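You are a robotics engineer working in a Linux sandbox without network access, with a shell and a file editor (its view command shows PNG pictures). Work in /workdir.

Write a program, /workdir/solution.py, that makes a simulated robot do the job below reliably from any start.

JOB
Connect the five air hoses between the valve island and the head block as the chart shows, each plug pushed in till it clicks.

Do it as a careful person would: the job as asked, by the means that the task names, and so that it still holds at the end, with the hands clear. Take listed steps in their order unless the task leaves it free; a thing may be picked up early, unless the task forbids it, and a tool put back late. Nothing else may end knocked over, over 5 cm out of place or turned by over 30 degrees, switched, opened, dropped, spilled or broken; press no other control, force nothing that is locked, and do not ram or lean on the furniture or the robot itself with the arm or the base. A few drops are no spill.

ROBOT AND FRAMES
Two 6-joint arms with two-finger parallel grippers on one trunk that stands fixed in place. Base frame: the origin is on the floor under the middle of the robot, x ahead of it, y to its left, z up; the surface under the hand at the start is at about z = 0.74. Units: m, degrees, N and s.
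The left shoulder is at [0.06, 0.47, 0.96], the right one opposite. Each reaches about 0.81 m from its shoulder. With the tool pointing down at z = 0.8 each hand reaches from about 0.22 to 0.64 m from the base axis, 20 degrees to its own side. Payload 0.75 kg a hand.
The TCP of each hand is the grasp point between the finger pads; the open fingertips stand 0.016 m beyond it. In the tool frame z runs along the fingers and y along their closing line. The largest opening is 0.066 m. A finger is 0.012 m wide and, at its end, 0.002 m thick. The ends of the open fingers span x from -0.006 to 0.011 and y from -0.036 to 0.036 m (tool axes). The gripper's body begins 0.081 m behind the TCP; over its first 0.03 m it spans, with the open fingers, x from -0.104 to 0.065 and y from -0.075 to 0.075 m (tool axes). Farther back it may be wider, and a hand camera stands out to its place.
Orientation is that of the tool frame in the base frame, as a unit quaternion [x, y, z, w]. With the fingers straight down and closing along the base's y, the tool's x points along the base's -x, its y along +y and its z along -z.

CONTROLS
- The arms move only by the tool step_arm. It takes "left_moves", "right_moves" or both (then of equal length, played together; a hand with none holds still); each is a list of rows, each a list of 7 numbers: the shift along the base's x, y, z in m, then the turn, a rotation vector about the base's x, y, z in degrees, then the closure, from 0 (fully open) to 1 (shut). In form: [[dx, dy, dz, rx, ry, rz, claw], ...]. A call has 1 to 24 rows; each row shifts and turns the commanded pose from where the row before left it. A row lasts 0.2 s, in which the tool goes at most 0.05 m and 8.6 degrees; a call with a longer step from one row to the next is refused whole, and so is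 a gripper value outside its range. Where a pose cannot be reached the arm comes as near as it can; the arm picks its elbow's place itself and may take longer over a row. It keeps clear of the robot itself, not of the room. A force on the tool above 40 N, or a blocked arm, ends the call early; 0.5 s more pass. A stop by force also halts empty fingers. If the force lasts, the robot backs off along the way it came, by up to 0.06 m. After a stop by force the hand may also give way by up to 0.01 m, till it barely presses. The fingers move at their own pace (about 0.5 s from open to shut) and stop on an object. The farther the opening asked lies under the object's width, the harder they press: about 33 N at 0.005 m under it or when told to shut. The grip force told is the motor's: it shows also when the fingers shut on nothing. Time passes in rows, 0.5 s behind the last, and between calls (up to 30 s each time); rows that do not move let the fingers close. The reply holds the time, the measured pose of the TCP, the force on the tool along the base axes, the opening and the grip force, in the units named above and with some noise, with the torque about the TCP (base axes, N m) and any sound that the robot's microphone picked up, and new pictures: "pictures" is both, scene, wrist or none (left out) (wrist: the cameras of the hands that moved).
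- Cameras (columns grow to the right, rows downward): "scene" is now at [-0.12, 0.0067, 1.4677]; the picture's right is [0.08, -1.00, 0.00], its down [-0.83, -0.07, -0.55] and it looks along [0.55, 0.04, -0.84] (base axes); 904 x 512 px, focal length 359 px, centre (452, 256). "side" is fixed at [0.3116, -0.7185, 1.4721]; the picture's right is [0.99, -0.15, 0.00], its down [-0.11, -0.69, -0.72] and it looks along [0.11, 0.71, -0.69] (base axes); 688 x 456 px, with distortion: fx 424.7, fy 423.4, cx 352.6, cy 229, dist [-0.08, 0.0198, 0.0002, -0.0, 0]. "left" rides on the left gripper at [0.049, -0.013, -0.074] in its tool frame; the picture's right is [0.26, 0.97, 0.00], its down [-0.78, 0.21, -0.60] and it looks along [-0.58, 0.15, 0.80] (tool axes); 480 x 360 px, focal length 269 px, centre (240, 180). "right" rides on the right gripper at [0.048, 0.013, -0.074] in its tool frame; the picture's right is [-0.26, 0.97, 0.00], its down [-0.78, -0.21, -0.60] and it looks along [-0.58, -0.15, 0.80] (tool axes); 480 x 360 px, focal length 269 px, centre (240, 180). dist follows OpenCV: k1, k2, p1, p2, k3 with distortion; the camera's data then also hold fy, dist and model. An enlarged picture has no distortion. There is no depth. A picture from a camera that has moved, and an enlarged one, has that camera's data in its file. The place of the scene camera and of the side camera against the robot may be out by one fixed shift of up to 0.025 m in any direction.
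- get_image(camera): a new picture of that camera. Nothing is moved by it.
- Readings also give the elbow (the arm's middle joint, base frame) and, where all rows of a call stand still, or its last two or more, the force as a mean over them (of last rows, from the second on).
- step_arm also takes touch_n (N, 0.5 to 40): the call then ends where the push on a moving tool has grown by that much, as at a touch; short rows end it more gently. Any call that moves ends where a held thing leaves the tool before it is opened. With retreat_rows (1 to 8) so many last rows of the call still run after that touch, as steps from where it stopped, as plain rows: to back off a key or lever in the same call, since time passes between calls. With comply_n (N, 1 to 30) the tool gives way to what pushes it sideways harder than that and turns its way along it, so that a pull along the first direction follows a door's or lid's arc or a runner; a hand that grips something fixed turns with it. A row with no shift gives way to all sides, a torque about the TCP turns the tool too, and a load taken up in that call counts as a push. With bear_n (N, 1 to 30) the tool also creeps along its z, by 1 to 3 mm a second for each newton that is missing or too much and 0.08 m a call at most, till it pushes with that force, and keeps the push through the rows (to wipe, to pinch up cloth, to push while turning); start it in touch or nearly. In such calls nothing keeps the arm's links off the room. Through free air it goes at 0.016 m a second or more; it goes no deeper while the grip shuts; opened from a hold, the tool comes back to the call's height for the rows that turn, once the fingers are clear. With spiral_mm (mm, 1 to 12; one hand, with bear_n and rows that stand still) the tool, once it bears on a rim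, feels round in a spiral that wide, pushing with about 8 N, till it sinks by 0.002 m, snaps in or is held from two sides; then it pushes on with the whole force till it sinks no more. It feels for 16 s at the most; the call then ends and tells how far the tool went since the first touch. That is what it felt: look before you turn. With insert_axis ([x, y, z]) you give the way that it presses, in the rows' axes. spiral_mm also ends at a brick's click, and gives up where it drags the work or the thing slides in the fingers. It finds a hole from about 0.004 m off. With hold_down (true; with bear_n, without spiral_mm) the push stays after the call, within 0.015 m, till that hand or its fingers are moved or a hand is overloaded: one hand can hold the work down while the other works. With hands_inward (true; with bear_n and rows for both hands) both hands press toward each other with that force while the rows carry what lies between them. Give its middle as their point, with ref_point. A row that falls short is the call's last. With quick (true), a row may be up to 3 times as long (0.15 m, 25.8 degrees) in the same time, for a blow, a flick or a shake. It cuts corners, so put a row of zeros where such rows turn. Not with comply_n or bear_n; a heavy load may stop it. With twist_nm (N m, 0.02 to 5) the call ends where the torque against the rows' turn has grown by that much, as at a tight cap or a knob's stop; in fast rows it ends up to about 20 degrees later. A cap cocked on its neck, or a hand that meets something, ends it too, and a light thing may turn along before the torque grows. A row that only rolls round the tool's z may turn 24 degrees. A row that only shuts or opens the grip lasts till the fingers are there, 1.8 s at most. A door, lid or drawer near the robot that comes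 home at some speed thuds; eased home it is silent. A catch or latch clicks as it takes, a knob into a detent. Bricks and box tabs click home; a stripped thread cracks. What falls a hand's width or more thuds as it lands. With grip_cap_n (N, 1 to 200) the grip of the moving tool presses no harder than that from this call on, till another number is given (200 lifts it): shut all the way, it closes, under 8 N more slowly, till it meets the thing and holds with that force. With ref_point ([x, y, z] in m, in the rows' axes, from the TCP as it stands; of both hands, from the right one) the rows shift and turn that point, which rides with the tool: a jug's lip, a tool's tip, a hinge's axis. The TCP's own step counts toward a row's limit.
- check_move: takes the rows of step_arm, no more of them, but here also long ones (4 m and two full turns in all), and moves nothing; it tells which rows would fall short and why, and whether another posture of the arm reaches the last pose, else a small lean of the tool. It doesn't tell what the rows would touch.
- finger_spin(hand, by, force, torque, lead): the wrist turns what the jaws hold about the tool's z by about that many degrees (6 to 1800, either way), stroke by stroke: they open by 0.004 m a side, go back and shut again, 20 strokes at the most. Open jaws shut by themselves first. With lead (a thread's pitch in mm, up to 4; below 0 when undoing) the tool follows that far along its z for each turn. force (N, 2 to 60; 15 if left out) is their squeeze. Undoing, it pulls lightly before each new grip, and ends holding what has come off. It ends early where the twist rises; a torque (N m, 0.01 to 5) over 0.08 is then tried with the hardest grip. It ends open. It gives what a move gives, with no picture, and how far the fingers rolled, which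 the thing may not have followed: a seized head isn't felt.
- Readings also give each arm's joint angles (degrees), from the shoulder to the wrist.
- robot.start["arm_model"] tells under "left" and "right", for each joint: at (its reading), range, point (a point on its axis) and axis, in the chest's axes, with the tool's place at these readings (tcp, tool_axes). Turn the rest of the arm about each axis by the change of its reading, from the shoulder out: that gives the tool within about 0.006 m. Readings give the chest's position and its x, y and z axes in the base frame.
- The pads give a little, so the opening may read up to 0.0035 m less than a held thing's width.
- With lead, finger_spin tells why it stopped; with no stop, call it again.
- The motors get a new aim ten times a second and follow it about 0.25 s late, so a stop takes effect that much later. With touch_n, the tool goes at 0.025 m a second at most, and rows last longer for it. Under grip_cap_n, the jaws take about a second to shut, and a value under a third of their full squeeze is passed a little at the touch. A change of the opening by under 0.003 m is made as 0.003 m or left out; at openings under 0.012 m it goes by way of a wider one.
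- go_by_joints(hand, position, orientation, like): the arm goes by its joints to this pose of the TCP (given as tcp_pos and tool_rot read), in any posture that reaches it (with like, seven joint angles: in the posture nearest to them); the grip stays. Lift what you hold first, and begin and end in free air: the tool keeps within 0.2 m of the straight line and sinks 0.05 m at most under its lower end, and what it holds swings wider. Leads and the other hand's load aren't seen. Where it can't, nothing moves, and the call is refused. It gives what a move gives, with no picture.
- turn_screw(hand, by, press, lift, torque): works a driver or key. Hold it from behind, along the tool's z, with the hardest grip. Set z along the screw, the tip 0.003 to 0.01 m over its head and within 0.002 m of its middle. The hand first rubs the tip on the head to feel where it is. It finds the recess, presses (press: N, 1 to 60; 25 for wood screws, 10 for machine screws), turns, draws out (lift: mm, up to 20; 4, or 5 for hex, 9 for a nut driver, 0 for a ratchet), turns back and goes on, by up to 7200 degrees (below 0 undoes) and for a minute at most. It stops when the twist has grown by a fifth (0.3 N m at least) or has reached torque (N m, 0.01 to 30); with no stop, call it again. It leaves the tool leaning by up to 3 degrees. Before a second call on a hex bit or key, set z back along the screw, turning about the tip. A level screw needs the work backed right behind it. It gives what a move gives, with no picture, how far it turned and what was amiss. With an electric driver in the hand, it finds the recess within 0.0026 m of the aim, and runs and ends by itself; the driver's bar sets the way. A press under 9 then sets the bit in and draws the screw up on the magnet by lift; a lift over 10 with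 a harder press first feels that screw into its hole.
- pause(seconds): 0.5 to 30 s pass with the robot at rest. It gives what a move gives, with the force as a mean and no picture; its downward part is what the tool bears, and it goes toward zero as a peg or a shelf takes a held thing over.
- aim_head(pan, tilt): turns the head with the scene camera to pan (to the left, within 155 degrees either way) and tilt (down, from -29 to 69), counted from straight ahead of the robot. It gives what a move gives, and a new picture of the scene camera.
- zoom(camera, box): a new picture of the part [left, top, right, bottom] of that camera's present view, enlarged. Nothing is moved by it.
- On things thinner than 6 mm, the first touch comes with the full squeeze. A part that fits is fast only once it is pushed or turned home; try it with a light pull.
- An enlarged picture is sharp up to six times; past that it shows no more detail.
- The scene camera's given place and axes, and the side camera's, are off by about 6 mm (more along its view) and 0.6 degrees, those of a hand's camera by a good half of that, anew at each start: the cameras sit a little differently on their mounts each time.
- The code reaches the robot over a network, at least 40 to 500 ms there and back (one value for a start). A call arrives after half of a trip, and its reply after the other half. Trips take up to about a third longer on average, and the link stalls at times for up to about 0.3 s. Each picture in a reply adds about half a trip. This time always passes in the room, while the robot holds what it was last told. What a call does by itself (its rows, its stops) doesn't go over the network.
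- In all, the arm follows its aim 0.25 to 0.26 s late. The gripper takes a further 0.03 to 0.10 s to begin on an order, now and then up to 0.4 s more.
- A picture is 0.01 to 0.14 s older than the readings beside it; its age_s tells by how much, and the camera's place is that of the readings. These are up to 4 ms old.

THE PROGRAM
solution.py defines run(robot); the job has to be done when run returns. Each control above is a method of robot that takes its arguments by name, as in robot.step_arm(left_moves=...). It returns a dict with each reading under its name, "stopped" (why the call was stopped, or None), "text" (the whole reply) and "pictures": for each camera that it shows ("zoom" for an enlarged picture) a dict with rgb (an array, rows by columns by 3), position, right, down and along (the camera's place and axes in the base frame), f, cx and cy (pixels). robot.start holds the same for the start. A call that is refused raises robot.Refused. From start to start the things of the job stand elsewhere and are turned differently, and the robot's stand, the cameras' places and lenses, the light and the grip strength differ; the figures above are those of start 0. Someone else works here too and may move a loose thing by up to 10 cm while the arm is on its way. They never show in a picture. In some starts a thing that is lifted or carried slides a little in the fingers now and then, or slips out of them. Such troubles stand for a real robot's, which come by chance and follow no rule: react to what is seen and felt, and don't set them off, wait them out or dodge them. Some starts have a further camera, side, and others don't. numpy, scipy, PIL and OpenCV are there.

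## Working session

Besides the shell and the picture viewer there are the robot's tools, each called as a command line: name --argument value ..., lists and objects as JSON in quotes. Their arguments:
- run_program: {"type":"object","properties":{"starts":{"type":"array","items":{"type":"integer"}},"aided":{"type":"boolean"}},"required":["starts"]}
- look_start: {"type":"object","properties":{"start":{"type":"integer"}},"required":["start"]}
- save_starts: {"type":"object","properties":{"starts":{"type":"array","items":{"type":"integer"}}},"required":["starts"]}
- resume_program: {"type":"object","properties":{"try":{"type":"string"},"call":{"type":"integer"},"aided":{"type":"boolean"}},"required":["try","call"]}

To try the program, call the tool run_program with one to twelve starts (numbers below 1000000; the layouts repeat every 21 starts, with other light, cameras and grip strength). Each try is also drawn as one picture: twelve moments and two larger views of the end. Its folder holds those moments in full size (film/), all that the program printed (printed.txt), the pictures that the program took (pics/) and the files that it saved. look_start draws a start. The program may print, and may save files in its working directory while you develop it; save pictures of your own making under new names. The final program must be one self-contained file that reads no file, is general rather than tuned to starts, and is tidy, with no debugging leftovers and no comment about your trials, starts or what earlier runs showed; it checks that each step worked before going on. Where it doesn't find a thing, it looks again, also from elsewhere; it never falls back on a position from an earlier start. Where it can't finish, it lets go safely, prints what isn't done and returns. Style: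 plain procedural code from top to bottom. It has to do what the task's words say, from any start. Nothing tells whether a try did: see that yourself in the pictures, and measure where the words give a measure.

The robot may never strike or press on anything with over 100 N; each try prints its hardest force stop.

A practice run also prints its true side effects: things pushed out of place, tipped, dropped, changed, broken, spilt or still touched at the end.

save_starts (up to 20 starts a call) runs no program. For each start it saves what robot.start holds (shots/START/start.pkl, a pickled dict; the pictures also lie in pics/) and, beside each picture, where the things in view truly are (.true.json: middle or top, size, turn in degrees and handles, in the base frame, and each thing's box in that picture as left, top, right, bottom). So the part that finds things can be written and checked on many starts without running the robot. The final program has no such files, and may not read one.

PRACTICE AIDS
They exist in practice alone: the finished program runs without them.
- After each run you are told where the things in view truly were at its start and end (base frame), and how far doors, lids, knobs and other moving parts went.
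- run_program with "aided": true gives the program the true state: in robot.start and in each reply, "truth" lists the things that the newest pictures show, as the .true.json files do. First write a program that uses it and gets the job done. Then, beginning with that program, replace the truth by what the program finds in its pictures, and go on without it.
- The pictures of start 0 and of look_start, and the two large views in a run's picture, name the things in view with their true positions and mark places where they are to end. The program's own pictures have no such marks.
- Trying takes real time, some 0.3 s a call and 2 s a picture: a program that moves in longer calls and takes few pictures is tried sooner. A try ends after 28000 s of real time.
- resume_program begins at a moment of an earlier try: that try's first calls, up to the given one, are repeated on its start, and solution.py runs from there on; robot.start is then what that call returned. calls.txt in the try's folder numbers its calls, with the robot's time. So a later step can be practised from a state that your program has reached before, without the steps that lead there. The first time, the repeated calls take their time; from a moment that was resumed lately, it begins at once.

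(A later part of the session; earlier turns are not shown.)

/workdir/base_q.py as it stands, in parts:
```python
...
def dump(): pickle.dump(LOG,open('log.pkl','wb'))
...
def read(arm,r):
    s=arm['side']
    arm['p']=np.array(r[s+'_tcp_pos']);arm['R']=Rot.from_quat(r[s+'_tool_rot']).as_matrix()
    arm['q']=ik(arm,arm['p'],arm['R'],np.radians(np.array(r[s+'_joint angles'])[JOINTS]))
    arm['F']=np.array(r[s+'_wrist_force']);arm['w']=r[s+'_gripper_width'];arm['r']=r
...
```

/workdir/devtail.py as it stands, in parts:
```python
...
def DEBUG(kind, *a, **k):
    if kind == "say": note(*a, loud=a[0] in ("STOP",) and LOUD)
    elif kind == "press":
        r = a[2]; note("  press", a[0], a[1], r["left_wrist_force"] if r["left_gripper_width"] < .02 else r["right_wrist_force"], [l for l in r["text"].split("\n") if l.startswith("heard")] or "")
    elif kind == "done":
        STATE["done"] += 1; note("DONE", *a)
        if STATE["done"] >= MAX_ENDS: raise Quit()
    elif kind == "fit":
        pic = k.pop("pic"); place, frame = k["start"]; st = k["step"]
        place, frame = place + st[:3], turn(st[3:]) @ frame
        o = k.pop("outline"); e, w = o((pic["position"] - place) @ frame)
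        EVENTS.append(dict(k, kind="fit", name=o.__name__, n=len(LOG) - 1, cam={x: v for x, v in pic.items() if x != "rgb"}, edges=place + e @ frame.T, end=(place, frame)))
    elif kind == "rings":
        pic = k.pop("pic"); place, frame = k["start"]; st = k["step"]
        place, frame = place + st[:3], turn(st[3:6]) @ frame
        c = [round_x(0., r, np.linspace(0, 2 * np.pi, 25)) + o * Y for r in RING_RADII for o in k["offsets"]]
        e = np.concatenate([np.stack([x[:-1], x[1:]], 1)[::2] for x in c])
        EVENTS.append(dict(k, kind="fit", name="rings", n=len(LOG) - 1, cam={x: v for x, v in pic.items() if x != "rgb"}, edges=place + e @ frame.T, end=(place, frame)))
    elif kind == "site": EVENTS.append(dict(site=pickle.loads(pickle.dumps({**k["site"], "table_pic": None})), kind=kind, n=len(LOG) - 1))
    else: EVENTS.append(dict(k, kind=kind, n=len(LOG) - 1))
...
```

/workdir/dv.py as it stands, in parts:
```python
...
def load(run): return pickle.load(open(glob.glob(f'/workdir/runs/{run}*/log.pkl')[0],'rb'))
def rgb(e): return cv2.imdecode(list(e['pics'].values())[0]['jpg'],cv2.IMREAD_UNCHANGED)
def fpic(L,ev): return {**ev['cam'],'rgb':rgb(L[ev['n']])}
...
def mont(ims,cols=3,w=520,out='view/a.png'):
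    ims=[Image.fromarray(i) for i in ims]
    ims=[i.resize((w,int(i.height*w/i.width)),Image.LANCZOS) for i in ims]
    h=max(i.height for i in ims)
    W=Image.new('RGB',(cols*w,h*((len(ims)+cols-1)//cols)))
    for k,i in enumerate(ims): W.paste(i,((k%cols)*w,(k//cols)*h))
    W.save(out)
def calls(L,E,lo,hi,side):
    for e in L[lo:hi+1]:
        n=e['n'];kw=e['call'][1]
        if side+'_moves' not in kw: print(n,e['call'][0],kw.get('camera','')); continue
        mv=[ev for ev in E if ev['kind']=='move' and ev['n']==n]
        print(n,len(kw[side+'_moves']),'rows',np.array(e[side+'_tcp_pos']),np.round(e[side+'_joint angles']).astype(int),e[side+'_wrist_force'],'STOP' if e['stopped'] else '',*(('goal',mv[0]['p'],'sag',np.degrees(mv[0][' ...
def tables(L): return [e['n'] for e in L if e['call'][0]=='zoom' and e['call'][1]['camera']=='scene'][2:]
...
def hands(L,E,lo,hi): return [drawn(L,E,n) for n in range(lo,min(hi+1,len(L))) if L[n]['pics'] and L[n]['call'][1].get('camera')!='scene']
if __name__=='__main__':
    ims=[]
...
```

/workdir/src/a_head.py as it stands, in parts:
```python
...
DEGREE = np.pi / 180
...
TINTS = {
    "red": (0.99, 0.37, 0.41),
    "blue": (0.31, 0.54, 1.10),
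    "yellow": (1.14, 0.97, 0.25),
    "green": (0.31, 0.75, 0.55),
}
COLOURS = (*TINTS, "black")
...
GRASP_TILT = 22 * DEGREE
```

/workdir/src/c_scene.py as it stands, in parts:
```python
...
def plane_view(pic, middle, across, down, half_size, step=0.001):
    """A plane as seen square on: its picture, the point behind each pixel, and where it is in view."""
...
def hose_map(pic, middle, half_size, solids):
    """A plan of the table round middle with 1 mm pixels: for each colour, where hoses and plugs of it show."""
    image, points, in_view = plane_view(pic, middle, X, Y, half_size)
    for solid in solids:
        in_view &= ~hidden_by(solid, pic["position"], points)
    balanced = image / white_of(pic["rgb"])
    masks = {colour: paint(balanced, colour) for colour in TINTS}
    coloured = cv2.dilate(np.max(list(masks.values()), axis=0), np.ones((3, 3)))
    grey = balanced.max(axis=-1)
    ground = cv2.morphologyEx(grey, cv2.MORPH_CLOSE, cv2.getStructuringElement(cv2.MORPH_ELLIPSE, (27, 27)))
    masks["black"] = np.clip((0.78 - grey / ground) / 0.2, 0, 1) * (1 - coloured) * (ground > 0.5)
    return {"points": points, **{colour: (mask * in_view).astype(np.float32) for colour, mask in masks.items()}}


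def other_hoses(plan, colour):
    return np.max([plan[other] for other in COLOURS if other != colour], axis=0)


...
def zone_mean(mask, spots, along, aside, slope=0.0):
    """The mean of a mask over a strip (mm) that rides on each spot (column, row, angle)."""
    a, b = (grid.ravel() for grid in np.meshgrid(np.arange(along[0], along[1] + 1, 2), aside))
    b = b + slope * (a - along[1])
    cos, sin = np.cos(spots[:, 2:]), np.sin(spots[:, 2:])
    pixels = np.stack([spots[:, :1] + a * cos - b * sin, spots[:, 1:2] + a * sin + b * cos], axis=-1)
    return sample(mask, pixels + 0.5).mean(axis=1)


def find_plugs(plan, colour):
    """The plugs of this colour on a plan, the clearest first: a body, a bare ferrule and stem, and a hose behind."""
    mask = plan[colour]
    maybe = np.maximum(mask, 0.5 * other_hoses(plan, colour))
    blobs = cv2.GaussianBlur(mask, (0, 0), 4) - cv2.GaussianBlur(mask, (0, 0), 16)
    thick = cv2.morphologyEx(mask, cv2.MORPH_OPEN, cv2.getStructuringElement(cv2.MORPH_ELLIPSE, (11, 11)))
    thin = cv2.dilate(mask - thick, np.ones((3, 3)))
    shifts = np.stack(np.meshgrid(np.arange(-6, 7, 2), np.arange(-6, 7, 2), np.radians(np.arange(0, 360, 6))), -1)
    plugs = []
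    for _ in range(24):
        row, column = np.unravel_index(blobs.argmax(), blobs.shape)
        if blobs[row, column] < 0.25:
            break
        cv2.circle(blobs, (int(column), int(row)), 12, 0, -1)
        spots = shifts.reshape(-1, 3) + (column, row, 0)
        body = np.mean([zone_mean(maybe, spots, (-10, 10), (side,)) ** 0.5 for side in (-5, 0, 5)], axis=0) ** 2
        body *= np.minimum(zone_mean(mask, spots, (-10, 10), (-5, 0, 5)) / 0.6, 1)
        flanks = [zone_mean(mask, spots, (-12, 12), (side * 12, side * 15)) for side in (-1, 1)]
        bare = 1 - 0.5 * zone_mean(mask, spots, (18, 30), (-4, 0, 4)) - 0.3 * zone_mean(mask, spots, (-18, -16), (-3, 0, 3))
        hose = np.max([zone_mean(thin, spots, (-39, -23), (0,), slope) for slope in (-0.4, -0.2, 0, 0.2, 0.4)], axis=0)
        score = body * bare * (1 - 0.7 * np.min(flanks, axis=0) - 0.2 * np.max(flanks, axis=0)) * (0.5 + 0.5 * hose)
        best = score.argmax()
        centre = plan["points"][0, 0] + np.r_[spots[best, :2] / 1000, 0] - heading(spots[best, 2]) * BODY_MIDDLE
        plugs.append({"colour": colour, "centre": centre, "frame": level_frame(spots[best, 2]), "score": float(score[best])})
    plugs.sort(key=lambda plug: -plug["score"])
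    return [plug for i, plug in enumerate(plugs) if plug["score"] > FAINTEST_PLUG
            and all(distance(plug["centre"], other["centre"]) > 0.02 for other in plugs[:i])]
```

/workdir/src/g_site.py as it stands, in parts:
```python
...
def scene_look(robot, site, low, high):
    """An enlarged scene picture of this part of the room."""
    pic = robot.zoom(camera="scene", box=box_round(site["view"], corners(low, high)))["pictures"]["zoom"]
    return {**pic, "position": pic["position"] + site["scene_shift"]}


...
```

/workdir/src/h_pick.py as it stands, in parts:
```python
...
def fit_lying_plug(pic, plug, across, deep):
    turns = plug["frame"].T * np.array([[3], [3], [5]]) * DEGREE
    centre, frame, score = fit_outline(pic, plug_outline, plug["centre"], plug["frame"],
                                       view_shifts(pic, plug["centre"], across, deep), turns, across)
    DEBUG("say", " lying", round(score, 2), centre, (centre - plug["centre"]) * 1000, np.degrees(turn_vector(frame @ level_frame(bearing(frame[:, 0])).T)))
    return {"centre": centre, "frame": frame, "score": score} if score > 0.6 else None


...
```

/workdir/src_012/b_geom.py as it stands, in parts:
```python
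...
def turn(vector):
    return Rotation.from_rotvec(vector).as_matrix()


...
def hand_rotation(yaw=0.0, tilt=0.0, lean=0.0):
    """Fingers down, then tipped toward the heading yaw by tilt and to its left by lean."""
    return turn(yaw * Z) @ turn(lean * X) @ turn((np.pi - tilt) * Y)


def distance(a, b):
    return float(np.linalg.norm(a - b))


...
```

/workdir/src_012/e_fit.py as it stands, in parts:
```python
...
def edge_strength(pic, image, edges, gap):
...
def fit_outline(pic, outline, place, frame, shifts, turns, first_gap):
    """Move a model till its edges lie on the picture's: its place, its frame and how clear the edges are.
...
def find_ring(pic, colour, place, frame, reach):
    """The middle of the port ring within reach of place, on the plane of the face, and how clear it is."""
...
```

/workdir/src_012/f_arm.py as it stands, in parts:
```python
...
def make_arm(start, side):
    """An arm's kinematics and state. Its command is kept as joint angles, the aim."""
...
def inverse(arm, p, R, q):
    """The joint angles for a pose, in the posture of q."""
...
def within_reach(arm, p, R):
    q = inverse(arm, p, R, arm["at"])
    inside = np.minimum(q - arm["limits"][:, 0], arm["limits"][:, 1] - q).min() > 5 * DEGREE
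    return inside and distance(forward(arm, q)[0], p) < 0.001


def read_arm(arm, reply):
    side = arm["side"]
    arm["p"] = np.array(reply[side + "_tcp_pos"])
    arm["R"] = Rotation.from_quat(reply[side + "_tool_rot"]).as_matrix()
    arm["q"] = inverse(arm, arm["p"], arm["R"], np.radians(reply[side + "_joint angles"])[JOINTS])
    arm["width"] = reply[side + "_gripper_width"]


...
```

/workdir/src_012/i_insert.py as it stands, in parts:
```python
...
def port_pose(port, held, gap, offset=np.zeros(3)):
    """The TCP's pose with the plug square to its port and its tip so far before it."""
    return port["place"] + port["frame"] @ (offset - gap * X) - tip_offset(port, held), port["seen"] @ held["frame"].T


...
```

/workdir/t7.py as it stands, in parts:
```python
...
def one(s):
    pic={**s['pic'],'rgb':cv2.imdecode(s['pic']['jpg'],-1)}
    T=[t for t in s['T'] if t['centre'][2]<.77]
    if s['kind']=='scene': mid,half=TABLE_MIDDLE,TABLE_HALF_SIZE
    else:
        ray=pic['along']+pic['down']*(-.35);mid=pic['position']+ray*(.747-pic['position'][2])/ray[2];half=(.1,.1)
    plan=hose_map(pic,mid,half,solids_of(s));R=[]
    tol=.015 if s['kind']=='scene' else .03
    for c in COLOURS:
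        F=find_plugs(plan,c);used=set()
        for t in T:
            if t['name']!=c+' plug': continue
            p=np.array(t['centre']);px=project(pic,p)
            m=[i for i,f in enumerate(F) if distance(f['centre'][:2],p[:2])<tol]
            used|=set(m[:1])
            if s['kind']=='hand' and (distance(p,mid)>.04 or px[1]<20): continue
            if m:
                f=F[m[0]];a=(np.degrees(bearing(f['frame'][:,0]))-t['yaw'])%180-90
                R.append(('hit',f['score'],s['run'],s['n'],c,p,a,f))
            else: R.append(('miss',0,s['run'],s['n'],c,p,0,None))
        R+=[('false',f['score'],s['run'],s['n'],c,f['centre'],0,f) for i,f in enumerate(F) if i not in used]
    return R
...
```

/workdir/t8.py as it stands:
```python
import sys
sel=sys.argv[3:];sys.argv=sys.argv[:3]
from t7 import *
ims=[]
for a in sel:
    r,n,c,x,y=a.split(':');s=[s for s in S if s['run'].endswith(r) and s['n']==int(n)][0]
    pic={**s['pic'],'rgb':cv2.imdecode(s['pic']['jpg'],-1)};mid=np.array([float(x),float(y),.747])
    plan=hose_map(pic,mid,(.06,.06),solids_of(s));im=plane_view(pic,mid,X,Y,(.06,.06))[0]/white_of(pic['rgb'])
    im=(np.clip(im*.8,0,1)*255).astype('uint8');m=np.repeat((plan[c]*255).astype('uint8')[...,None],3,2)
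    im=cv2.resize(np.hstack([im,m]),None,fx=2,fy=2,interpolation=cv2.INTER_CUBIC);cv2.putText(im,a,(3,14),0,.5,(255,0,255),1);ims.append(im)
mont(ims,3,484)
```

View /workdir/view/a.png

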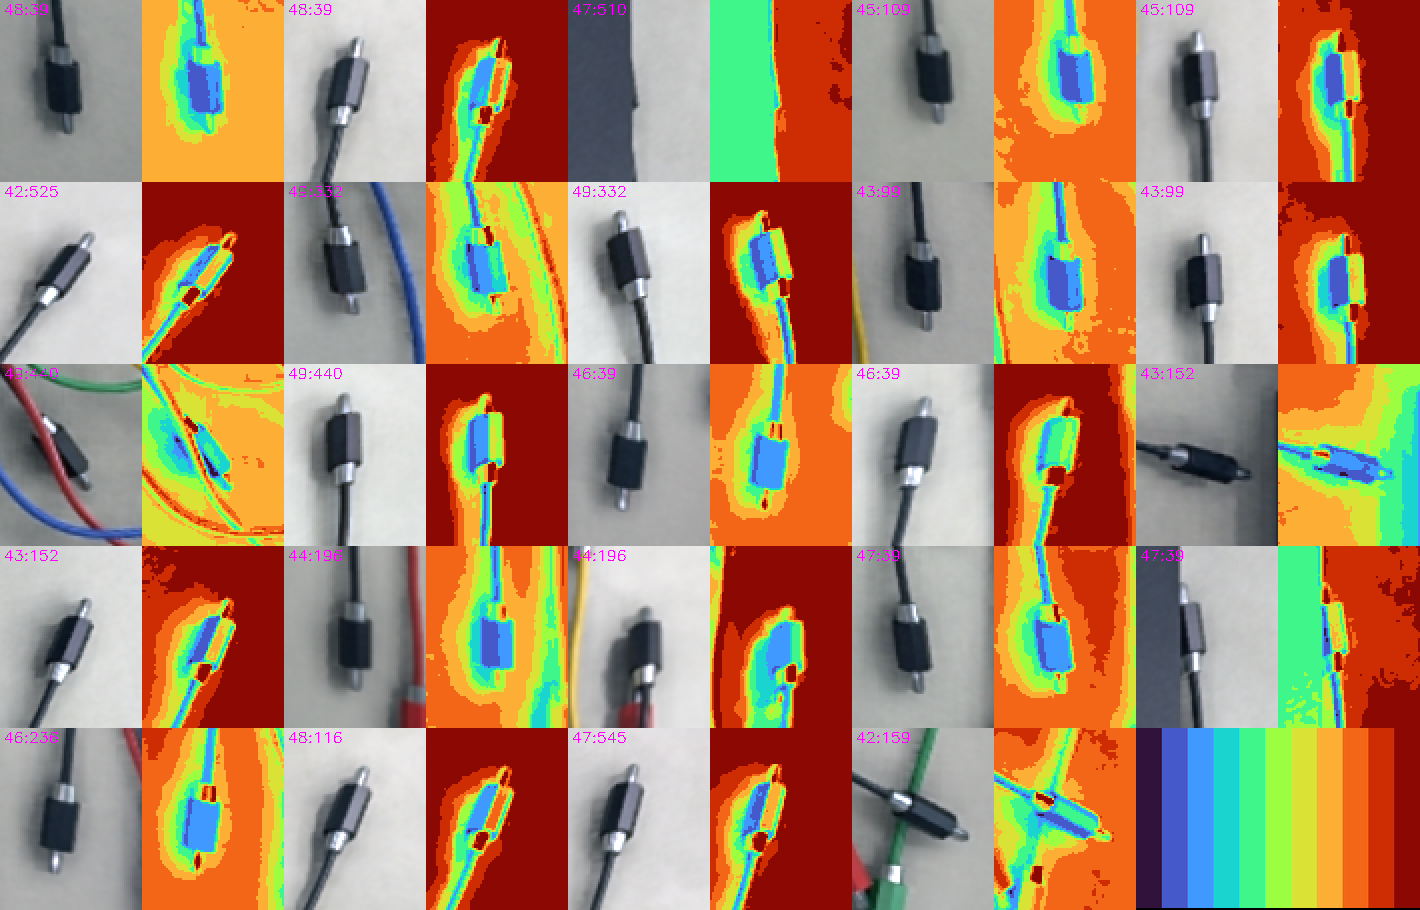

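```bash
cd /workdir && export OMP_NUM_THREADS=1 && python3 - <<'EOF'
s=open('src/c_scene.py').read()
old=s[s.index("    coloured = cv2.dilate(np.max(list(masks.values())"):s.index("    return {\"points\": points, **{colour")]
new='''    red, green, blue = np.moveaxis(balanced, -1, 0)
    ground = cv2.morphologyEx(green, cv2.MORPH_CLOSE, cv2.getStructuringElement(cv2.MORPH_ELLIPSE, (27, 27)))
    sheen = np.clip(np.minimum(red, blue) - green, 0, 0.06)
    vivid = cv2.dilate(np.ptp(balanced, axis=-1), np.ones((3, 3))) / (ground + 0.01)
    darkness = np.clip((0.6 - (green - 4 * sheen) / (ground + 0.01)) / 0.2, 0, 1)
    masks["black"] = darkness * np.clip((0.28 - vivid) / 0.1, 0, 1) * (ground > 0.4)
'''
s=s.replace(old,new)
s=s.replace("maybe = np.maximum(mask, 0.5 * other_hoses(plan, colour))","maybe = np.maximum(mask, 0.5 * np.max([plan[other] for other in TINTS], axis=0))")
open('src/c_scene.py','w').write(s)
t=open('t7.py').read()
t=t.replace("    for c in COLOURS:\n","    for c in os.environ.get('C',' '.join(COLOURS)).split():\n")
open('t7.py','w').write(t)
EOF
time C=black python3 t7.py scene set13.pkl; time C=black python3 t7.py hand set13.pkl
```

```text
hit 104 [0.534 0.552 0.713 0.796 0.954 0.997]
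   33 42:340 black (0.31,-0.28) 0.53 | 43:190 black (0.27,-0.22) 0.55 | 48:116 black (0.31,-0.26) 0.55 | 49:553 black (0.40,0.11) 0.55 | 49:359 black (0.41,0.08) 0.56 | 48:39 black (0.31,-0.24) 0.62 | 47:545 black (0.30,-0.34) 0.62 | 49:39 black (0.46,0.12) 0.63 | 42:77 black (0.30,-0.23) 0.68 | 45:66 black (0.26,-0.24) 0.72 | 49:359 black (0.35,-0.38) 0.74 | 46:197 black (0.39,-0.30) 0.74 | 46:39 black (0.39,-0.30) 0.75 | 49:332 black (0.40,0.12) 0.78 | 44:235 black (0.34,-0.33) 0.78 | 44:137 black (0.26,-0.27) 0.78 | 44:39 black (0.26,-0.23) 0.79 | 43:190 black (0.49,0.12) 0.80 | 42:159 black (0.41,0.12) 0.81 | 49:332 black (0.34,-0.39) 0.81 | 44:301 black (0.35,-0.34) 0.83 | 47:165 black (0.39,0.08) 0.90
miss 20 [0. 0. 0. 0. 0. 0.]
   8 44:301 black (0.42,0.10) 0.00 | 47:39 black (0.22,-0.30) 0.00 | 47:100 black (0.22,-0.33) 0.00 | 47:215 black (0.22,-0.33) 0.00 | 47:304 black (0.21,-0.33) 0.00 | 49:78 black (0.46,0.12) 0.00 | 49:117 black (0.34,-0.38) 0.00 | 49:440 black (0.40,0.11) 0.00
false 62 [0.403 0.406 0.476 0.496 0.559 0.684]
   32 49:117 black (0.33,-0.39) 0.75 | 44:196 black (0.33,-0.30) 0.69 | 44:274 black (0.33,-0.30) 0.69 | 44:274 black (0.33,-0.26) 0.65 | 46:283 black (0.31,0.09) 0.64 | 48:309 black (0.32,-0.04) 0.64 | 49:117 black (0.43,0.03) 0.63 | 49:332 black (0.37,0.02) 0.57 | 49:396 black (0.39,0.08) 0.56 | 44:235 black (0.33,-0.17) 0.55 | 43:99 black (0.28,0.14) 0.55 | 46:283 black (0.31,0.05) 0.54 | 44:196 black (0.33,-0.14) 0.54 | 44:158 black (0.33,-0.10) 0.52 | 44:158 black (0.33,-0.18) 0.52 | 44:196 black (0.33,-0.10) 0.51 | 43:99 black (0.54,-0.42) 0.50 | 43:152 black (0.51,-0.44) 0.50 | 43:152 black (0.52,-0.43) 0.50 | 48:116 black (0.30,-0.24) 0.49 | 45:147 black (0.28,0.02) 0.49 | 48:116 black (0.25,-0.35) 0.49
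angle [ 5.   16.   19.94 20.  ]
hit 71 [0.521 0.58  0.764 0.896 0.96  0.992]
   29 49:451 black (0.40,0.11) 0.49 | 44:442 black (0.35,-0.34) 0.53 | 49:232 black (0.46,0.12) 0.54 | 43:331 black (0.50,0.12) 0.56 | 42:213 black (0.31,-0.28) 0.60 | 49:121 black (0.34,-0.38) 0.64 | 49:400 black (0.41,0.08) 0.69 | 45:249 black (0.30,0.19) 0.72 | 43:686 black (0.45,0.11) 0.72 | 46:240 black (0.30,0.18) 0.73 | 44:122 black (0.29,0.27) 0.73 | 45:153 black (0.26,-0.24) 0.74 | 48:83 black (0.31,0.28) 0.75 | 43:657 black (0.45,0.12) 0.80 | 46:201 black (0.39,-0.30) 0.81 | 48:120 black (0.31,-0.26) 0.84 | 43:105 black (0.29,0.30) 0.84 | 42:171 black (0.41,0.12) 0.85 | 43:613 black (0.45,0.12) 0.87 | 49:338 black (0.40,0.12) 0.87 | 47:56 black (0.29,0.20) 0.87 | 43:373 black (0.48,0.16) 0.91
miss 0 [0. 0. 0. 0. 0. 0.]
   0 
false 168 [0.407 0.416 0.497 0.552 0.588 0.658]
   113 49:187 black (0.36,-0.24) 0.72 | 42:83 black (0.52,-0.42) 0.71 | 43:292 black (0.41,0.32) 0.70 | 46:466 black (0.32,0.32) 0.67 | 47:606 black (0.31,0.32) 0.67 | 47:694 black (0.31,0.18) 0.66 | 47:667 black (0.31,0.32) 0.66 | 47:595 black (0.31,0.18) 0.66 | 46:43 black (0.52,-0.43) 0.64 | 46:543 black (0.48,0.23) 0.64 | 49:491 black (0.34,-0.26) 0.63 | 47:662 black (0.48,0.23) 0.62 | 42:81 black (0.52,-0.41) 0.61 | 48:604 black (0.29,0.32) 0.61 | 49:570 black (0.19,-0.00) 0.60 | 48:484 black (0.29,0.32) 0.60 | 43:194 black (0.34,-0.25) 0.59 | 43:516 black (0.51,0.42) 0.59 | 43:473 black (0.52,0.24) 0.59 | 49:338 black (0.43,0.15) 0.59 | 44:345 black (0.34,-0.27) 0.59 | 47:524 black (0.29,-0.31) 0.59
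angle [ 3.   8.  15.8 20. ]
real	1m24.763s
user	2m35.029s
sys	0m4.332s

real	0m47.459s
user	1m25.811s
sys	0m0.475s
```

```bash
cd /workdir && export OMP_NUM_THREADS=1 && python3 t8.py scene set13.pkl 42:340:black:.31:-.28 43:190:black:.27:-.22 49:117:black:.33:-.39 44:196:black:.33:-.30 46:283:black:.31:.09 48:309:black:.32:-.04 49:117:black:.43:.03 49:78:black:.46:.12 44:301:black:.42:.1 43:99:black:.28:.14 44:235:black:.33:-.17 48:116:black:.30:-.25
```

```text
(no output)
```

View /workdir/view/a.png

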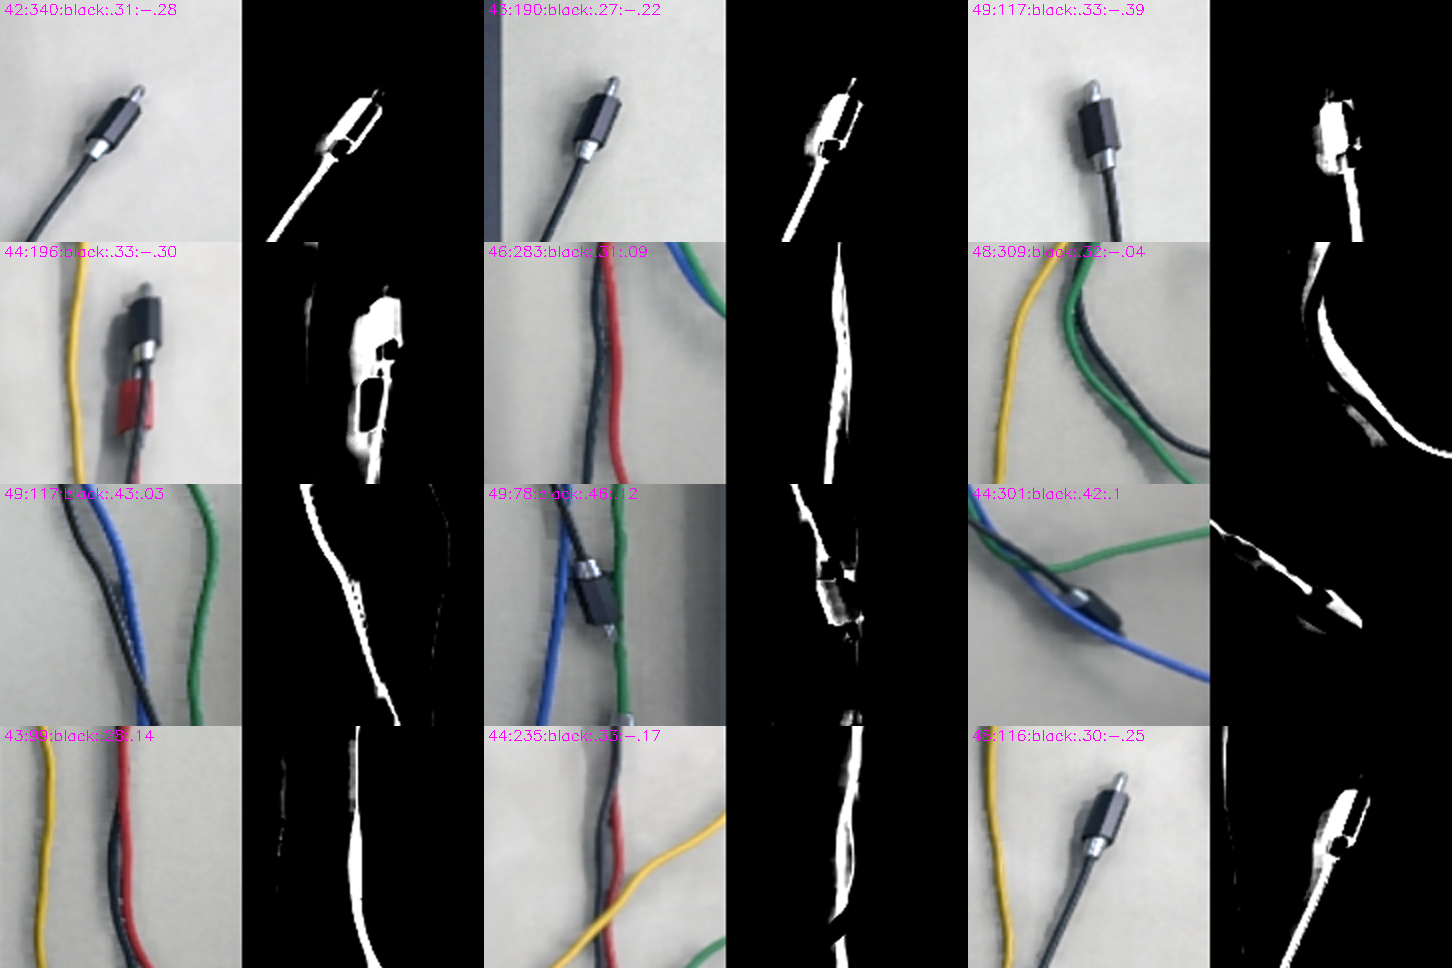

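```bash
cd /workdir && export OMP_NUM_THREADS=1 && python3 - <<'EOF'
s=open('src/c_scene.py').read()
s=s.replace("sheen = np.clip(np.minimum(red, blue) - green, 0, 0.06)","sheen = np.clip((red + blue) / 2 - green, 0, 0.08)")
s=s.replace("(0.6 - (green - 4 * sheen) / (ground + 0.01)) / 0.2","(0.56 - (green - 4 * sheen) / (ground + 0.01)) / 0.16")
old=s[s.index("        flanks = [zone_mean(mask"):s.index("        best = score.argmax()")]
new='''        flanks = [zone_mean(mask, spots, (-12, 12), (side * 12, side * 15)) for side in (-1, 1)]
        hose, onward = (np.max([zone_mean(source, spots, along, (0,), slope) for slope in np.linspace(-0.4, 0.4, 5)], axis=0)
                        for source, along in ((thin, (-39, -23)), (wide, (35, 19))))
        bare = 1 - 0.55 * onward - 0.3 * zone_mean(mask, spots, (-18, -16), (-3, 0, 3))
        score = body * bare * (1 - 0.7 * np.min(flanks, axis=0) - 0.2 * np.max(flanks, axis=0)) * (0.5 + 0.5 * hose)
'''
s=s.replace(old,new)
s=s.replace("    shifts = np.stack(np.meshgrid(np.arange(-6","    wide = cv2.dilate(mask, np.ones((7, 7)))\n    shifts = np.stack(np.meshgrid(np.arange(-6")
s=s.replace("np.meshgrid(np.arange(along[0], along[1] + 1, 2), aside))","np.meshgrid(np.linspace(*along, abs(along[1] - along[0]) // 2 + 1), aside))")
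s=s.replace("(wide, (35, 19))","(wide, (39, 25))")
open('src/c_scene.py','w').write(s)
EOF
time C=black python3 t7.py scene set13.pkl; time C=black python3 t7.py hand set13.pkl
```

```text
hit 109 [0.416 0.605 0.798 0.869 0.97  1.   ]
   33 49:78 black (0.46,0.12) 0.41 | 49:553 black (0.40,0.11) 0.55 | 48:116 black (0.31,-0.26) 0.60 | 49:359 black (0.41,0.08) 0.62 | 48:39 black (0.31,-0.24) 0.64 | 47:545 black (0.30,-0.34) 0.66 | 43:190 black (0.27,-0.22) 0.68 | 42:77 black (0.30,-0.23) 0.71 | 45:87 black (0.26,-0.24) 0.77 | 42:366 black (0.31,-0.28) 0.78 | 43:152 black (0.49,0.12) 0.78 | 42:159 black (0.41,0.12) 0.80 | 44:39 black (0.26,-0.23) 0.81 | 44:137 black (0.26,-0.27) 0.81 | 49:332 black (0.40,0.12) 0.82 | 49:359 black (0.35,-0.38) 0.83 | 44:301 black (0.35,-0.34) 0.83 | 44:235 black (0.34,-0.33) 0.87 | 49:332 black (0.34,-0.39) 0.90 | 46:283 black (0.30,0.19) 0.90 | 46:197 black (0.39,-0.30) 0.93 | 47:165 black (0.39,0.08) 0.93
miss 15 [0. 0. 0. 0. 0. 0.]
   6 44:301 black (0.42,0.10) 0.00 | 47:39 black (0.22,-0.30) 0.00 | 47:100 black (0.22,-0.33) 0.00 | 47:215 black (0.22,-0.33) 0.00 | 47:304 black (0.21,-0.33) 0.00 | 49:440 black (0.40,0.11) 0.00
false 83 [0.401 0.401 0.409 0.43  0.524 0.638]
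   27 44:158 black (0.33,-0.26) 0.66 | 49:162 black (0.43,0.03) 0.64 | 48:309 black (0.33,-0.03) 0.64 | 43:152 black (0.52,-0.42) 0.58 | 49:332 black (0.37,0.02) 0.58 | 44:158 black (0.33,-0.14) 0.57 | 46:283 black (0.31,0.10) 0.55 | 49:396 black (0.39,0.08) 0.54 | 44:235 black (0.33,-0.17) 0.54 | 43:152 black (0.51,-0.44) 0.53 | 43:60 black (0.55,-0.42) 0.50 | 44:274 black (0.33,-0.15) 0.48 | 48:116 black (0.25,-0.35) 0.46 | 47:584 black (0.36,-0.01) 0.46 | 47:510 black (0.35,-0.04) 0.46 | 43:60 black (0.51,-0.51) 0.46 | 46:283 black (0.31,0.07) 0.45 | 48:77 black (0.25,-0.35) 0.44 | 42:115 black (0.33,-0.08) 0.43 | 43:39 black (0.51,-0.50) 0.43 | 43:39 black (0.52,-0.29) 0.42 | 43:152 black (0.51,-0.49) 0.42
angle [ 4. 15. 20. 21.]
hit 71 [0.554 0.633 0.77  0.919 0.98  0.998]
   29 49:451 black (0.40,0.11) 0.50 | 43:331 black (0.50,0.12) 0.58 | 49:239 black (0.46,0.12) 0.63 | 49:400 black (0.41,0.08) 0.66 | 45:153 black (0.26,-0.24) 0.67 | 49:121 black (0.34,-0.38) 0.67 | 43:373 black (0.48,0.16) 0.70 | 43:686 black (0.45,0.11) 0.72 | 44:442 black (0.35,-0.34) 0.76 | 46:330 black (0.30,0.19) 0.78 | 48:83 black (0.31,0.28) 0.79 | 43:657 black (0.45,0.12) 0.80 | 42:171 black (0.41,0.12) 0.82 | 42:119 black (0.37,0.28) 0.85 | 43:409 black (0.48,0.14) 0.86 | 46:201 black (0.39,-0.30) 0.86 | 49:338 black (0.40,0.12) 0.87 | 44:122 black (0.29,0.27) 0.88 | 43:613 black (0.45,0.12) 0.88 | 42:213 black (0.31,-0.28) 0.91 | 45:251 black (0.30,0.19) 0.92 | 47:56 black (0.29,0.20) 0.93
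miss 0 [0. 0. 0. 0. 0. 0.]
   0 
false 169 [0.407 0.414 0.5   0.556 0.589 0.659]
   109 49:187 black (0.36,-0.24) 0.73 | 42:83 black (0.52,-0.42) 0.71 | 43:292 black (0.41,0.32) 0.70 | 46:466 black (0.32,0.32) 0.67 | 42:287 black (0.48,0.27) 0.67 | 47:606 black (0.31,0.32) 0.66 | 46:43 black (0.52,-0.43) 0.66 | 47:694 black (0.31,0.18) 0.66 | 47:667 black (0.31,0.32) 0.66 | 47:595 black (0.31,0.18) 0.66 | 46:543 black (0.48,0.23) 0.64 | 44:345 black (0.34,-0.27) 0.62 | 48:604 black (0.29,0.32) 0.62 | 49:570 black (0.19,-0.00) 0.61 | 43:473 black (0.52,0.24) 0.61 | 47:662 black (0.48,0.23) 0.61 | 48:484 black (0.29,0.32) 0.60 | 49:338 black (0.43,0.15) 0.59 | 47:524 black (0.29,-0.31) 0.59 | 42:83 black (0.53,-0.40) 0.59 | 43:516 black (0.51,0.42) 0.59 | 49:82 black (0.50,-0.40) 0.58
angle [ 3.  14.  29.8 34. ]
real	1m25.672s
user	2m38.861s
sys	0m4.287s

real	0m43.786s
user	1m19.925s
sys	0m0.610s
```

```bash
cd /workdir && export OMP_NUM_THREADS=1 && cat > t10.py <<'EOF'
from dv import *
from multiprocessing import Pool
def outline_score(pic,outline,place,frame):
    soft=cv2.GaussianBlur(np.log(pic["rgb"].astype(np.float32)+15),(0,0),0.72)
    edges,weights=outline((pic["position"]-place)@frame)
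    return float(edge_strength(pic,soft,place+edges[None]@frame.T,1.2)[0]@weights/weights.sum())
def one(run):
    L,E=load(run);out=[];prev=None;last=-99
    for ev in E:
        if ev['kind']!='fit' or ev['name']!='plug_outline': continue
        e=L[ev['n']];side=e['call'][1]['camera']
        if e[side+'_gripper_width']>.02: prev=None;continue
        p=np.array(e[side+'_tcp_pos']);R=Rotation.from_quat(e[side+'_tool_rot']).as_matrix();pic=fpic(L,ev)
        c0,f0=ev['start'];res=[]
        for dt in (0,-7,7):
            f=turn(R[:,1]*dt*DEGREE)@f0
            c,f,s=fit_outline(pic,plug_outline,c0,f,R.T*np.array([[.002],[.0005],[.002]]),R.T*np.array([[1.5],[5],[1.5]])*DEGREE,.002)
            res.append((s,(c-p)@R,R.T@f))
        s,c,f=max(res,key=lambda r:r[0])
        old=outline_score(pic,plug_outline,p+R@prev[0],R@prev[1]) if prev else 0
        T=[t for t in e.get('truth',[]) if t['name'].endswith('plug')];t=min(T,key=lambda t:distance(np.array(t['centre']),p)) if T else None
        out.append(dict(run=run,n=ev['n'],side=side,first=prev is None,s=s,c=c,f=f,old=old,all=[(r[0],np.degrees(np.arcsin(r[2][2,0]))) for r in res],truth=t,p=p,R=R,w=e[side+'_gripper_width']))
        prev=(c,f)
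    return out
if __name__=='__main__':
    O=[o for x in Pool(2).map(one,['013_start%d'%r for r in range(42,50)]) for o in x]
    pickle.dump(O,open('t10.pkl','wb'))
EOF
time python3 t10.py; python3 - <<'EOF'
import pickle,numpy as np
O=pickle.load(open('/workdir/t10.pkl','rb'));print(len(O))
seqs=[]
for o in O:
    if o['first']: seqs.append([])
    seqs[-1].append(o)
tl=lambda o:np.degrees(np.arcsin(o['f'][2,0]))
for s in seqs:
    if np.ptp([tl(o) for o in s])>2.5 or min([o['old']/o['s'] for o in s[1:]] or [1])<.75:
        print(s[0]['run'][-2:],s[0]['n'],s[0]['truth']['name'][:3],s[0]['side'][0],' | '.join('%.1f,%.1f t%.0f s%.2f o%.2f'%(o['c'][0]*1e3,o['c'][2]*1e3,tl(o),o['s'],o['old']/o['s']) for o in s[:6]))
print(len(seqs),np.percentile([o['old']/o['s'] for o in O if not o['first']],(5,10,25,50,75)))
EOF
```

```text
multiprocessing.pool.RemoteTraceback: 
"""
Traceback (most recent call last):
  File "/workdir/t10.py", line 12, in one
    if e[side+'_gripper_width']>.02: prev=None;continue
       ~^^^^^^^^^^^^^^^^^^^^^^^
KeyError: 'right_gripper_width'
"""

The above exception was the direct cause of the following exception:

Traceback (most recent call last):
  File "/workdir/t10.py", line 26, in <module>
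    O=[o for x in Pool(2).map(one,['013_start%d'%r for r in range(42,50)]) for o in x]
                  ~~~~~~~~~~~^^^^^^^^^^^^^^^^^^^^^^^^^^^^^^^^^^^^^^^^^^^^^
KeyError: 'right_gripper_width'

real	0m3.018s
user	0m1.870s
sys	0m0.704s
Traceback (most recent call last):
  File "<stdin>", line 2, in <module>
FileNotFoundError: [Errno 2] No such file or directory: '/workdir/t10.pkl'
```

```bash
cd /workdir && export OMP_NUM_THREADS=1 && python3 - <<'EOF'
s=open('t10.py').read()
s=s.replace("e=L[ev['n']];side=e['call'][1]['camera']","z=L[ev['n']];side=z['call'][1]['camera'];e=next(x for x in L[ev['n']::-1] if side+'_gripper_width' in x)")
s=s.replace("e.get('truth',[])","z.get('truth',[])")
open('t10.py','w').write(s)
EOF
time python3 t10.py; cat > t11.py <<'EOF'
import pickle,numpy as np
O=pickle.load(open('/workdir/t10.pkl','rb'));print(len(O))
seqs=[]
for o in O:
    if o['first']: seqs.append([])
    seqs[-1].append(o)
tl=lambda o:np.degrees(np.arcsin(o['f'][2,0]))
for s in seqs:
    if np.ptp([tl(o) for o in s])>2.5 or min([o['old']/o['s'] for o in s[1:]] or [1])<.75:
        print(s[0]['run'][-2:],s[0]['n'],s[0]['truth']['name'][:3],s[0]['side'][0],' | '.join('%.1f,%.1f t%.0f s%.2f o%.2f'%(o['c'][0]*1e3,o['c'][2]*1e3,tl(o),o['s'],o['old']/o['s']) for o in s[:6]))
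print(len(seqs),np.percentile([o['old']/o['s'] for o in O if not o['first']],(5,10,25,50,75)))
EOF
python3 t11.py
```

```text
298
42 128 bla l 3.1,11.8 t22 s1.51 o0.00 | 3.4,11.5 t22 s1.34 o0.96 | 3.7,12.8 t26 s1.22 o1.02 | 4.2,15.8 t32 s1.05 o1.18 | 3.5,12.1 t23 s1.23 o0.84 | 3.6,13.3 t26 s1.18 o1.04
42 178 bla l 4.4,11.4 t22 s1.54 o0.00 | 4.6,11.1 t23 s1.42 o0.98 | 5.0,11.7 t25 s1.24 o1.08 | 4.3,11.5 t22 s1.41 o0.91 | 5.0,12.4 t27 s1.22 o1.15
42 267 yel r 0.5,15.2 t22 s1.40 o0.00 | 0.7,16.6 t22 s1.42 o0.41
42 315 yel r 2.7,11.4 t22 s1.48 o0.00 | 2.6,11.7 t18 s1.46 o0.73 | 2.6,11.8 t18 s1.45 o1.00
42 559 blu r 3.5,11.0 t22 s1.43 o0.00 | 2.7,11.7 t15 s1.45 o0.48 | 3.2,11.1 t15 s1.40 o1.00
43 112 bla l 3.3,11.4 t23 s1.48 o0.00 | 4.1,12.8 t29 s1.21 o1.03 | 5.4,12.4 t33 s1.06 o0.96 | 4.4,12.3 t29 s1.06 o0.94 | 5.1,12.7 t32 s1.11 o0.93 | 4.8,13.2 t32 s1.04 o1.01
43 203 blu r 3.8,11.2 t22 s1.39 o0.00 | 3.8,11.2 t22 s1.31 o0.99 | 3.8,11.2 t22 s1.26 o0.99 | 3.4,11.0 t26 s1.26 o1.04 | 3.9,11.1 t22 s1.33 o0.91 | 3.9,11.0 t22 s1.36 o1.01
43 416 bla l 3.6,10.9 t20 s1.21 o0.00 | 4.2,15.0 t31 s1.04 o1.23
43 482 bla l 2.6,11.6 t24 s1.24 o0.00 | 3.2,13.6 t30 s1.18 o1.07 | 5.1,12.1 t33 s1.05 o0.87 | 4.4,12.1 t30 s1.03 o0.95
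43 583 bla l 3.7,10.8 t22 s1.33 o0.00 | 4.5,12.4 t29 s1.18 o1.11 | 5.0,13.4 t32 s0.96 o0.99
43 620 bla l 3.6,10.2 t22 s1.25 o0.00 | 4.0,12.2 t28 s1.22 o0.99 | 4.1,16.8 t36 s0.97 o1.06 | 3.4,11.4 t24 s1.25 o0.78 | 3.8,13.2 t29 s1.08 o1.02 | 3.6,11.1 t24 s1.24 o0.88
43 664 bla l 4.7,10.1 t23 s1.31 o0.00 | 4.7,12.5 t28 s1.22 o1.02 | 4.9,14.5 t31 s0.98 o1.01
43 693 bla l 3.2,11.5 t22 s1.37 o0.00 | 4.2,12.8 t29 s1.18 o1.09 | 4.7,12.4 t29 s1.06 o0.91
44 451 bla r 3.8,12.6 t21 s1.67 o0.00 | 5.1,13.5 t27 s1.19 o1.26 | 3.5,14.0 t15 s1.17 o0.90
45 52 blu r 3.7,12.0 t23 s1.32 o0.00 | 3.8,14.9 t18 s1.26 o0.46
45 160 bla r 3.8,11.9 t21 s1.58 o0.00 | 3.3,12.8 t20 s1.45 o0.94 | 3.3,12.9 t20 s1.49 o0.99 | 3.3,12.9 t20 s1.49 o1.00 | 2.3,15.2 t14 s1.15 o1.24
46 128 gre l 4.5,11.3 t23 s1.25 o0.00 | 4.7,10.9 t24 s1.30 o0.97 | 5.8,12.0 t30 s0.94 o1.23 | 3.3,11.1 t33 s1.10 o0.81 | 4.7,11.0 t24 s1.20 o0.77
47 63 bla l 3.4,11.0 t24 s1.58 o0.00 | 4.7,12.3 t30 s1.21 o1.11 | 4.5,14.7 t34 s1.00 o1.00 | 4.9,16.7 t39 s0.93 o1.00 | 5.9,10.2 t31 s1.07 o0.86 | 3.3,11.1 t24 s1.43 o0.75
47 267 bla l 3.8,10.9 t22 s1.51 o0.00 | 4.5,12.1 t28 s1.29 o1.10 | 5.3,12.2 t30 s1.04 o1.02 | 3.8,10.8 t23 s1.39 o0.73 | 4.7,12.7 t29 s1.07 o1.16 | 3.8,11.0 t22 s1.48 o0.72
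48 90 bla l 3.9,11.0 t22 s1.52 o0.00 | 4.6,11.1 t25 s1.25 o1.01 | 4.1,11.8 t25 s1.11 o1.00
48 129 bla r 3.8,10.8 t21 s1.72 o0.00 | 3.7,11.1 t20 s1.64 o0.94 | 2.6,13.4 t13 s1.24 o1.34
48 322 blu l 3.8,11.6 t20 s1.40 o0.00 | 3.7,11.6 t13 s1.30 o0.60 | 3.7,11.7 t13 s1.28 o0.99 | 3.7,11.7 t13 s1.32 o1.00 | 3.8,11.6 t13 s1.25 o0.99 | 4.1,11.0 t14 s1.26 o1.05
49 345 bla l 3.6,11.9 t23 s1.34 o0.00 | 4.5,12.6 t28 s1.18 o1.02
98 [0.77454051 0.88807311 0.95111351 0.98714238 0.99701059]
real	2m31.074s
user	4m31.105s
sys	0m12.212s
```

```bash
cd /workdir && export OMP_NUM_THREADS=1 && cat > t12.py <<'EOF'
from dv import *
st=pickle.load(open('shots/0/start.pkl','rb'))
A={s:make_arm(st,s) for s in('left','right')}
for a in A.values(): print(np.degrees(a['limits']).T,np.degrees(a['at']))
S=[]
for r in (42,44,45,46,48):
    L,E=load('013_start%d'%r);S+=[np.degrees(ev['sag']) for ev in E if ev['kind']=='move']
S=np.array(S);print(np.percentile(S,(0.5,5,50,95,99.5),axis=0))
held={'centre':np.array([.0035,0,.0113]),'frame':hand_rotation(0,GRASP_TILT).T}
for side,ys in (('left',(.276,.176,.092,.05,.008,-.03)),('right',(-.236,-.11,-.068,-.018,.032,.07))):
    a=A[side]
    for y in ys:
        out=[]
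        for roll in (0,8,16,24):
            f=turn(-a['sign']*roll*DEGREE*X);port=dict(place=np.array([.535,y,.78]),frame=f,seen=f)
            p,R=port_pose(port,held,-.012);q=inverse(a,p,R,a['at']);out.append(np.degrees(q[1:5]).round())
        print(side,y,*out)
a=A['left']
for yaw in (0,90,-90,150):
  print('yaw',yaw)
  for x in (.2,.3,.4,.5):
    print(x,*['%4s'%('%d'%np.degrees(inverse(a,np.array([x,y,.752]),hand_rotation(yaw*DEGREE,GRASP_TILT),a['at'])[2]) if within_reach(a,np.array([x,y,.752]),hand_rotation(yaw*DEGREE,GRASP_TILT)) else '-') for y in np.arange(.45,-.21,-.05)])
EOF
python3 t12.py
```

```text
[[-175. -104.    2. -175. -105. -175.]
 [ 175.   70.  178.  175.  126.  175.]] [51.57 15.4  82.51  0.   83.22 51.25]
[[-175. -104.    2. -175. -105. -175.]
 [ 175.   70.  178.  175.  126.  175.]] [60.34 14.85 67.55  0.02 98.72 60.08]
[[ -606.653  -872.243 -1684.497 -1628.597 -1325.453 -1374.85 ]
 [   -3.495   -35.238 -1060.76   -222.701   -61.974    -5.151]
 [   -0.078     0.143    -0.777     0.081    -0.383    -0.215]
 [    0.813     1.022     3.065     1.343     1.912     1.503]
 [ 1789.83    404.22    367.982  1703.086   553.963  2356.738]]
left 0.276 [ 33.  99. -20.  29.] [ 32. 102.  -4.  23.] [ 31. 105.  21.  19.] [ 31. 107.  50.  19.]
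left 0.176 [ 41.  84. -21.  39.] [ 39.  89. -12.  31.] [37. 93.  3. 23.] [36. 97. 29. 18.]
left 0.092 [ 51.  64. -20.  51.] [ 47.  71. -14.  40.] [45. 78. -5. 31.] [43. 83. 11. 22.]
left 0.05 [ 58.  49. -19.  59.] [ 53.  59. -14.  47.] [50. 67. -7. 36.] [48. 74.  5. 26.]
left 0.008 [ 73.  19. -17.  74.] [ 62.  42. -13.  56.] [57. 54. -8. 43.] [53. 63.  1. 32.]
left -0.03 [ 73.  21. -17.  74.] [ 71.  24. -13.  66.] [66. 36. -8. 53.] [60. 49. -2. 39.]
right -0.236 [ 36.  94. -21.  33.] [34. 98. -8. 25.] [ 33. 101.  13.  20.] [ 33. 104.  44.  18.]
right -0.11 [ 48.  69. -20.  48.] [ 45.  76. -14.  38.] [43. 82. -4. 29.] [41. 87. 14. 21.]
right -0.068 [ 55.  56. -19.  55.] [ 51.  65. -14.  44.] [47. 72. -6. 34.] [46. 78.  7. 24.]
right -0.018 [ 67.  31. -18.  68.] [ 59.  47. -14.  53.] [55. 58. -8. 41.] [52. 66.  2. 30.]
right 0.032 [ 71.  23. -17.  72.] [ 85.  -4. -12.  79.] [66. 35. -8. 53.] [60. 49. -2. 39.]
right 0.07 [ 75.  16. -16.  77.] [ 72.  23. -13.  66.] [85. -2. -8. 72.] [73. 24. -3. 52.]
yaw 0
0.2    -    -    -  155  146  136  125  114  101   87   71   48    -    -
0.3    -  156  151  144  136  128  118  107   94   80   62    -    -    -
0.4  138  137  133  128  121  113  104   93   80   65    -    -    -    -
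0.5  116  115  112  107  101   93   84   72   57    -    -    -    -    -
yaw 90
0.2  158  152  144  135  125  115  103   90   74   54    -    -    -    -
0.3  140  135  129  122  113  103   91   77   60    -    -    -    -    -
0.4  119  115  110  103   95   84   72   55    -    -    -    -    -    -
0.5   95   91   85   78   69   56    -    -    -    -    -    -    -    -
yaw -90
0.2    -    -    -  158  152  144  135  125  115  103   90   74   54    -
0.3  143  144  143  140  135  129  122  113  103   91   77   60    -    -
0.4  121  122  122  119  115  110  103   95   84   72   55    -    -    -
0.5   96   97   97   95   91   85   78   69   56    -    -    -    -    -
yaw 150
0.2    -    -    -    -    -    -    -    -    -    -    -    -    -    -
0.3  129    -    -    -    -    -    -    -    -    -    -    -    -    -
0.4  106  103    -    -    -    -    -    -    -    -    -    -    -    -
0.5   77   74   69    -    -    -    -    -    -    -    -    -    -    -
```

```bash
cd /workdir && export OMP_NUM_THREADS=1 && cat > t13.py <<'EOF'
from dv import *
R=[];ims=[]
for r in range(42,50):
    L,E=load('013_start%d'%r); site=[ev for ev in E if ev['kind']=='site'][0]['site']
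    for n in tables(L)[:14]:
        e=L[n];pic={**e['pics']['zoom'],'rgb':rgb(e)};pic['position']=pic['position']+site['scene_shift']
        for c,H in site['hoses'].items():
            for b,port in H.items():
                con=any(t['name']==c+' plug' and distance(np.array(t['centre']),port['place'])<.03 for t in e['truth'])
                ring,clear=find_ring(pic,port['colour'],port['place'],port['frame'],.01)
                R.append((b,c,con,clear,r,n))
    im=plane_view(pic,np.mean([B['middle'] for B in site['blocks'].values()],0),-Y,-Z,(.24,.035),.0005)[0]
    ims.append(im.clip(0,255).astype('uint8'))
mont(ims,1,960)
for b in('valve','head'):
    for c in COLOURS:
        print(b,c,*[np.percentile([x[3] for x in R if x[:3]==(b,c,con)] or [9],(0,5,50,95,100)).round(3) for con in(False,True)])
EOF
python3 t13.py
```

```text
valve red [0.174 0.222 0.235 0.257 0.267] [0.    0.    0.    0.003 0.004]
valve blue [0.189 0.217 0.245 0.266 0.269] [0.    0.003 0.012 0.021 0.026]
valve yellow [0.135 0.195 0.24  0.263 0.268] [ 0. -0. -0.  0.  0.]
valve green [0.119 0.156 0.238 0.266 0.27 ] [0.019 0.026 0.049 0.073 0.088]
valve black [0.209 0.213 0.248 0.268 0.271] [0.061 0.066 0.082 0.094 0.097]
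head red [0.134 0.137 0.158 0.203 0.205] [0.001 0.005 0.016 0.03  0.03 ]
head blue [0.134 0.137 0.189 0.205 0.208] [ 0. -0.  0.  0.  0.]
head yellow [0.011 0.117 0.179 0.207 0.209] [0.021 0.024 0.032 0.042 0.047]
head green [0.129 0.131 0.158 0.202 0.206] [0.    0.    0.006 0.012 0.014]
head black [0.131 0.134 0.188 0.205 0.206] [0.    0.    0.006 0.018 0.018]
```

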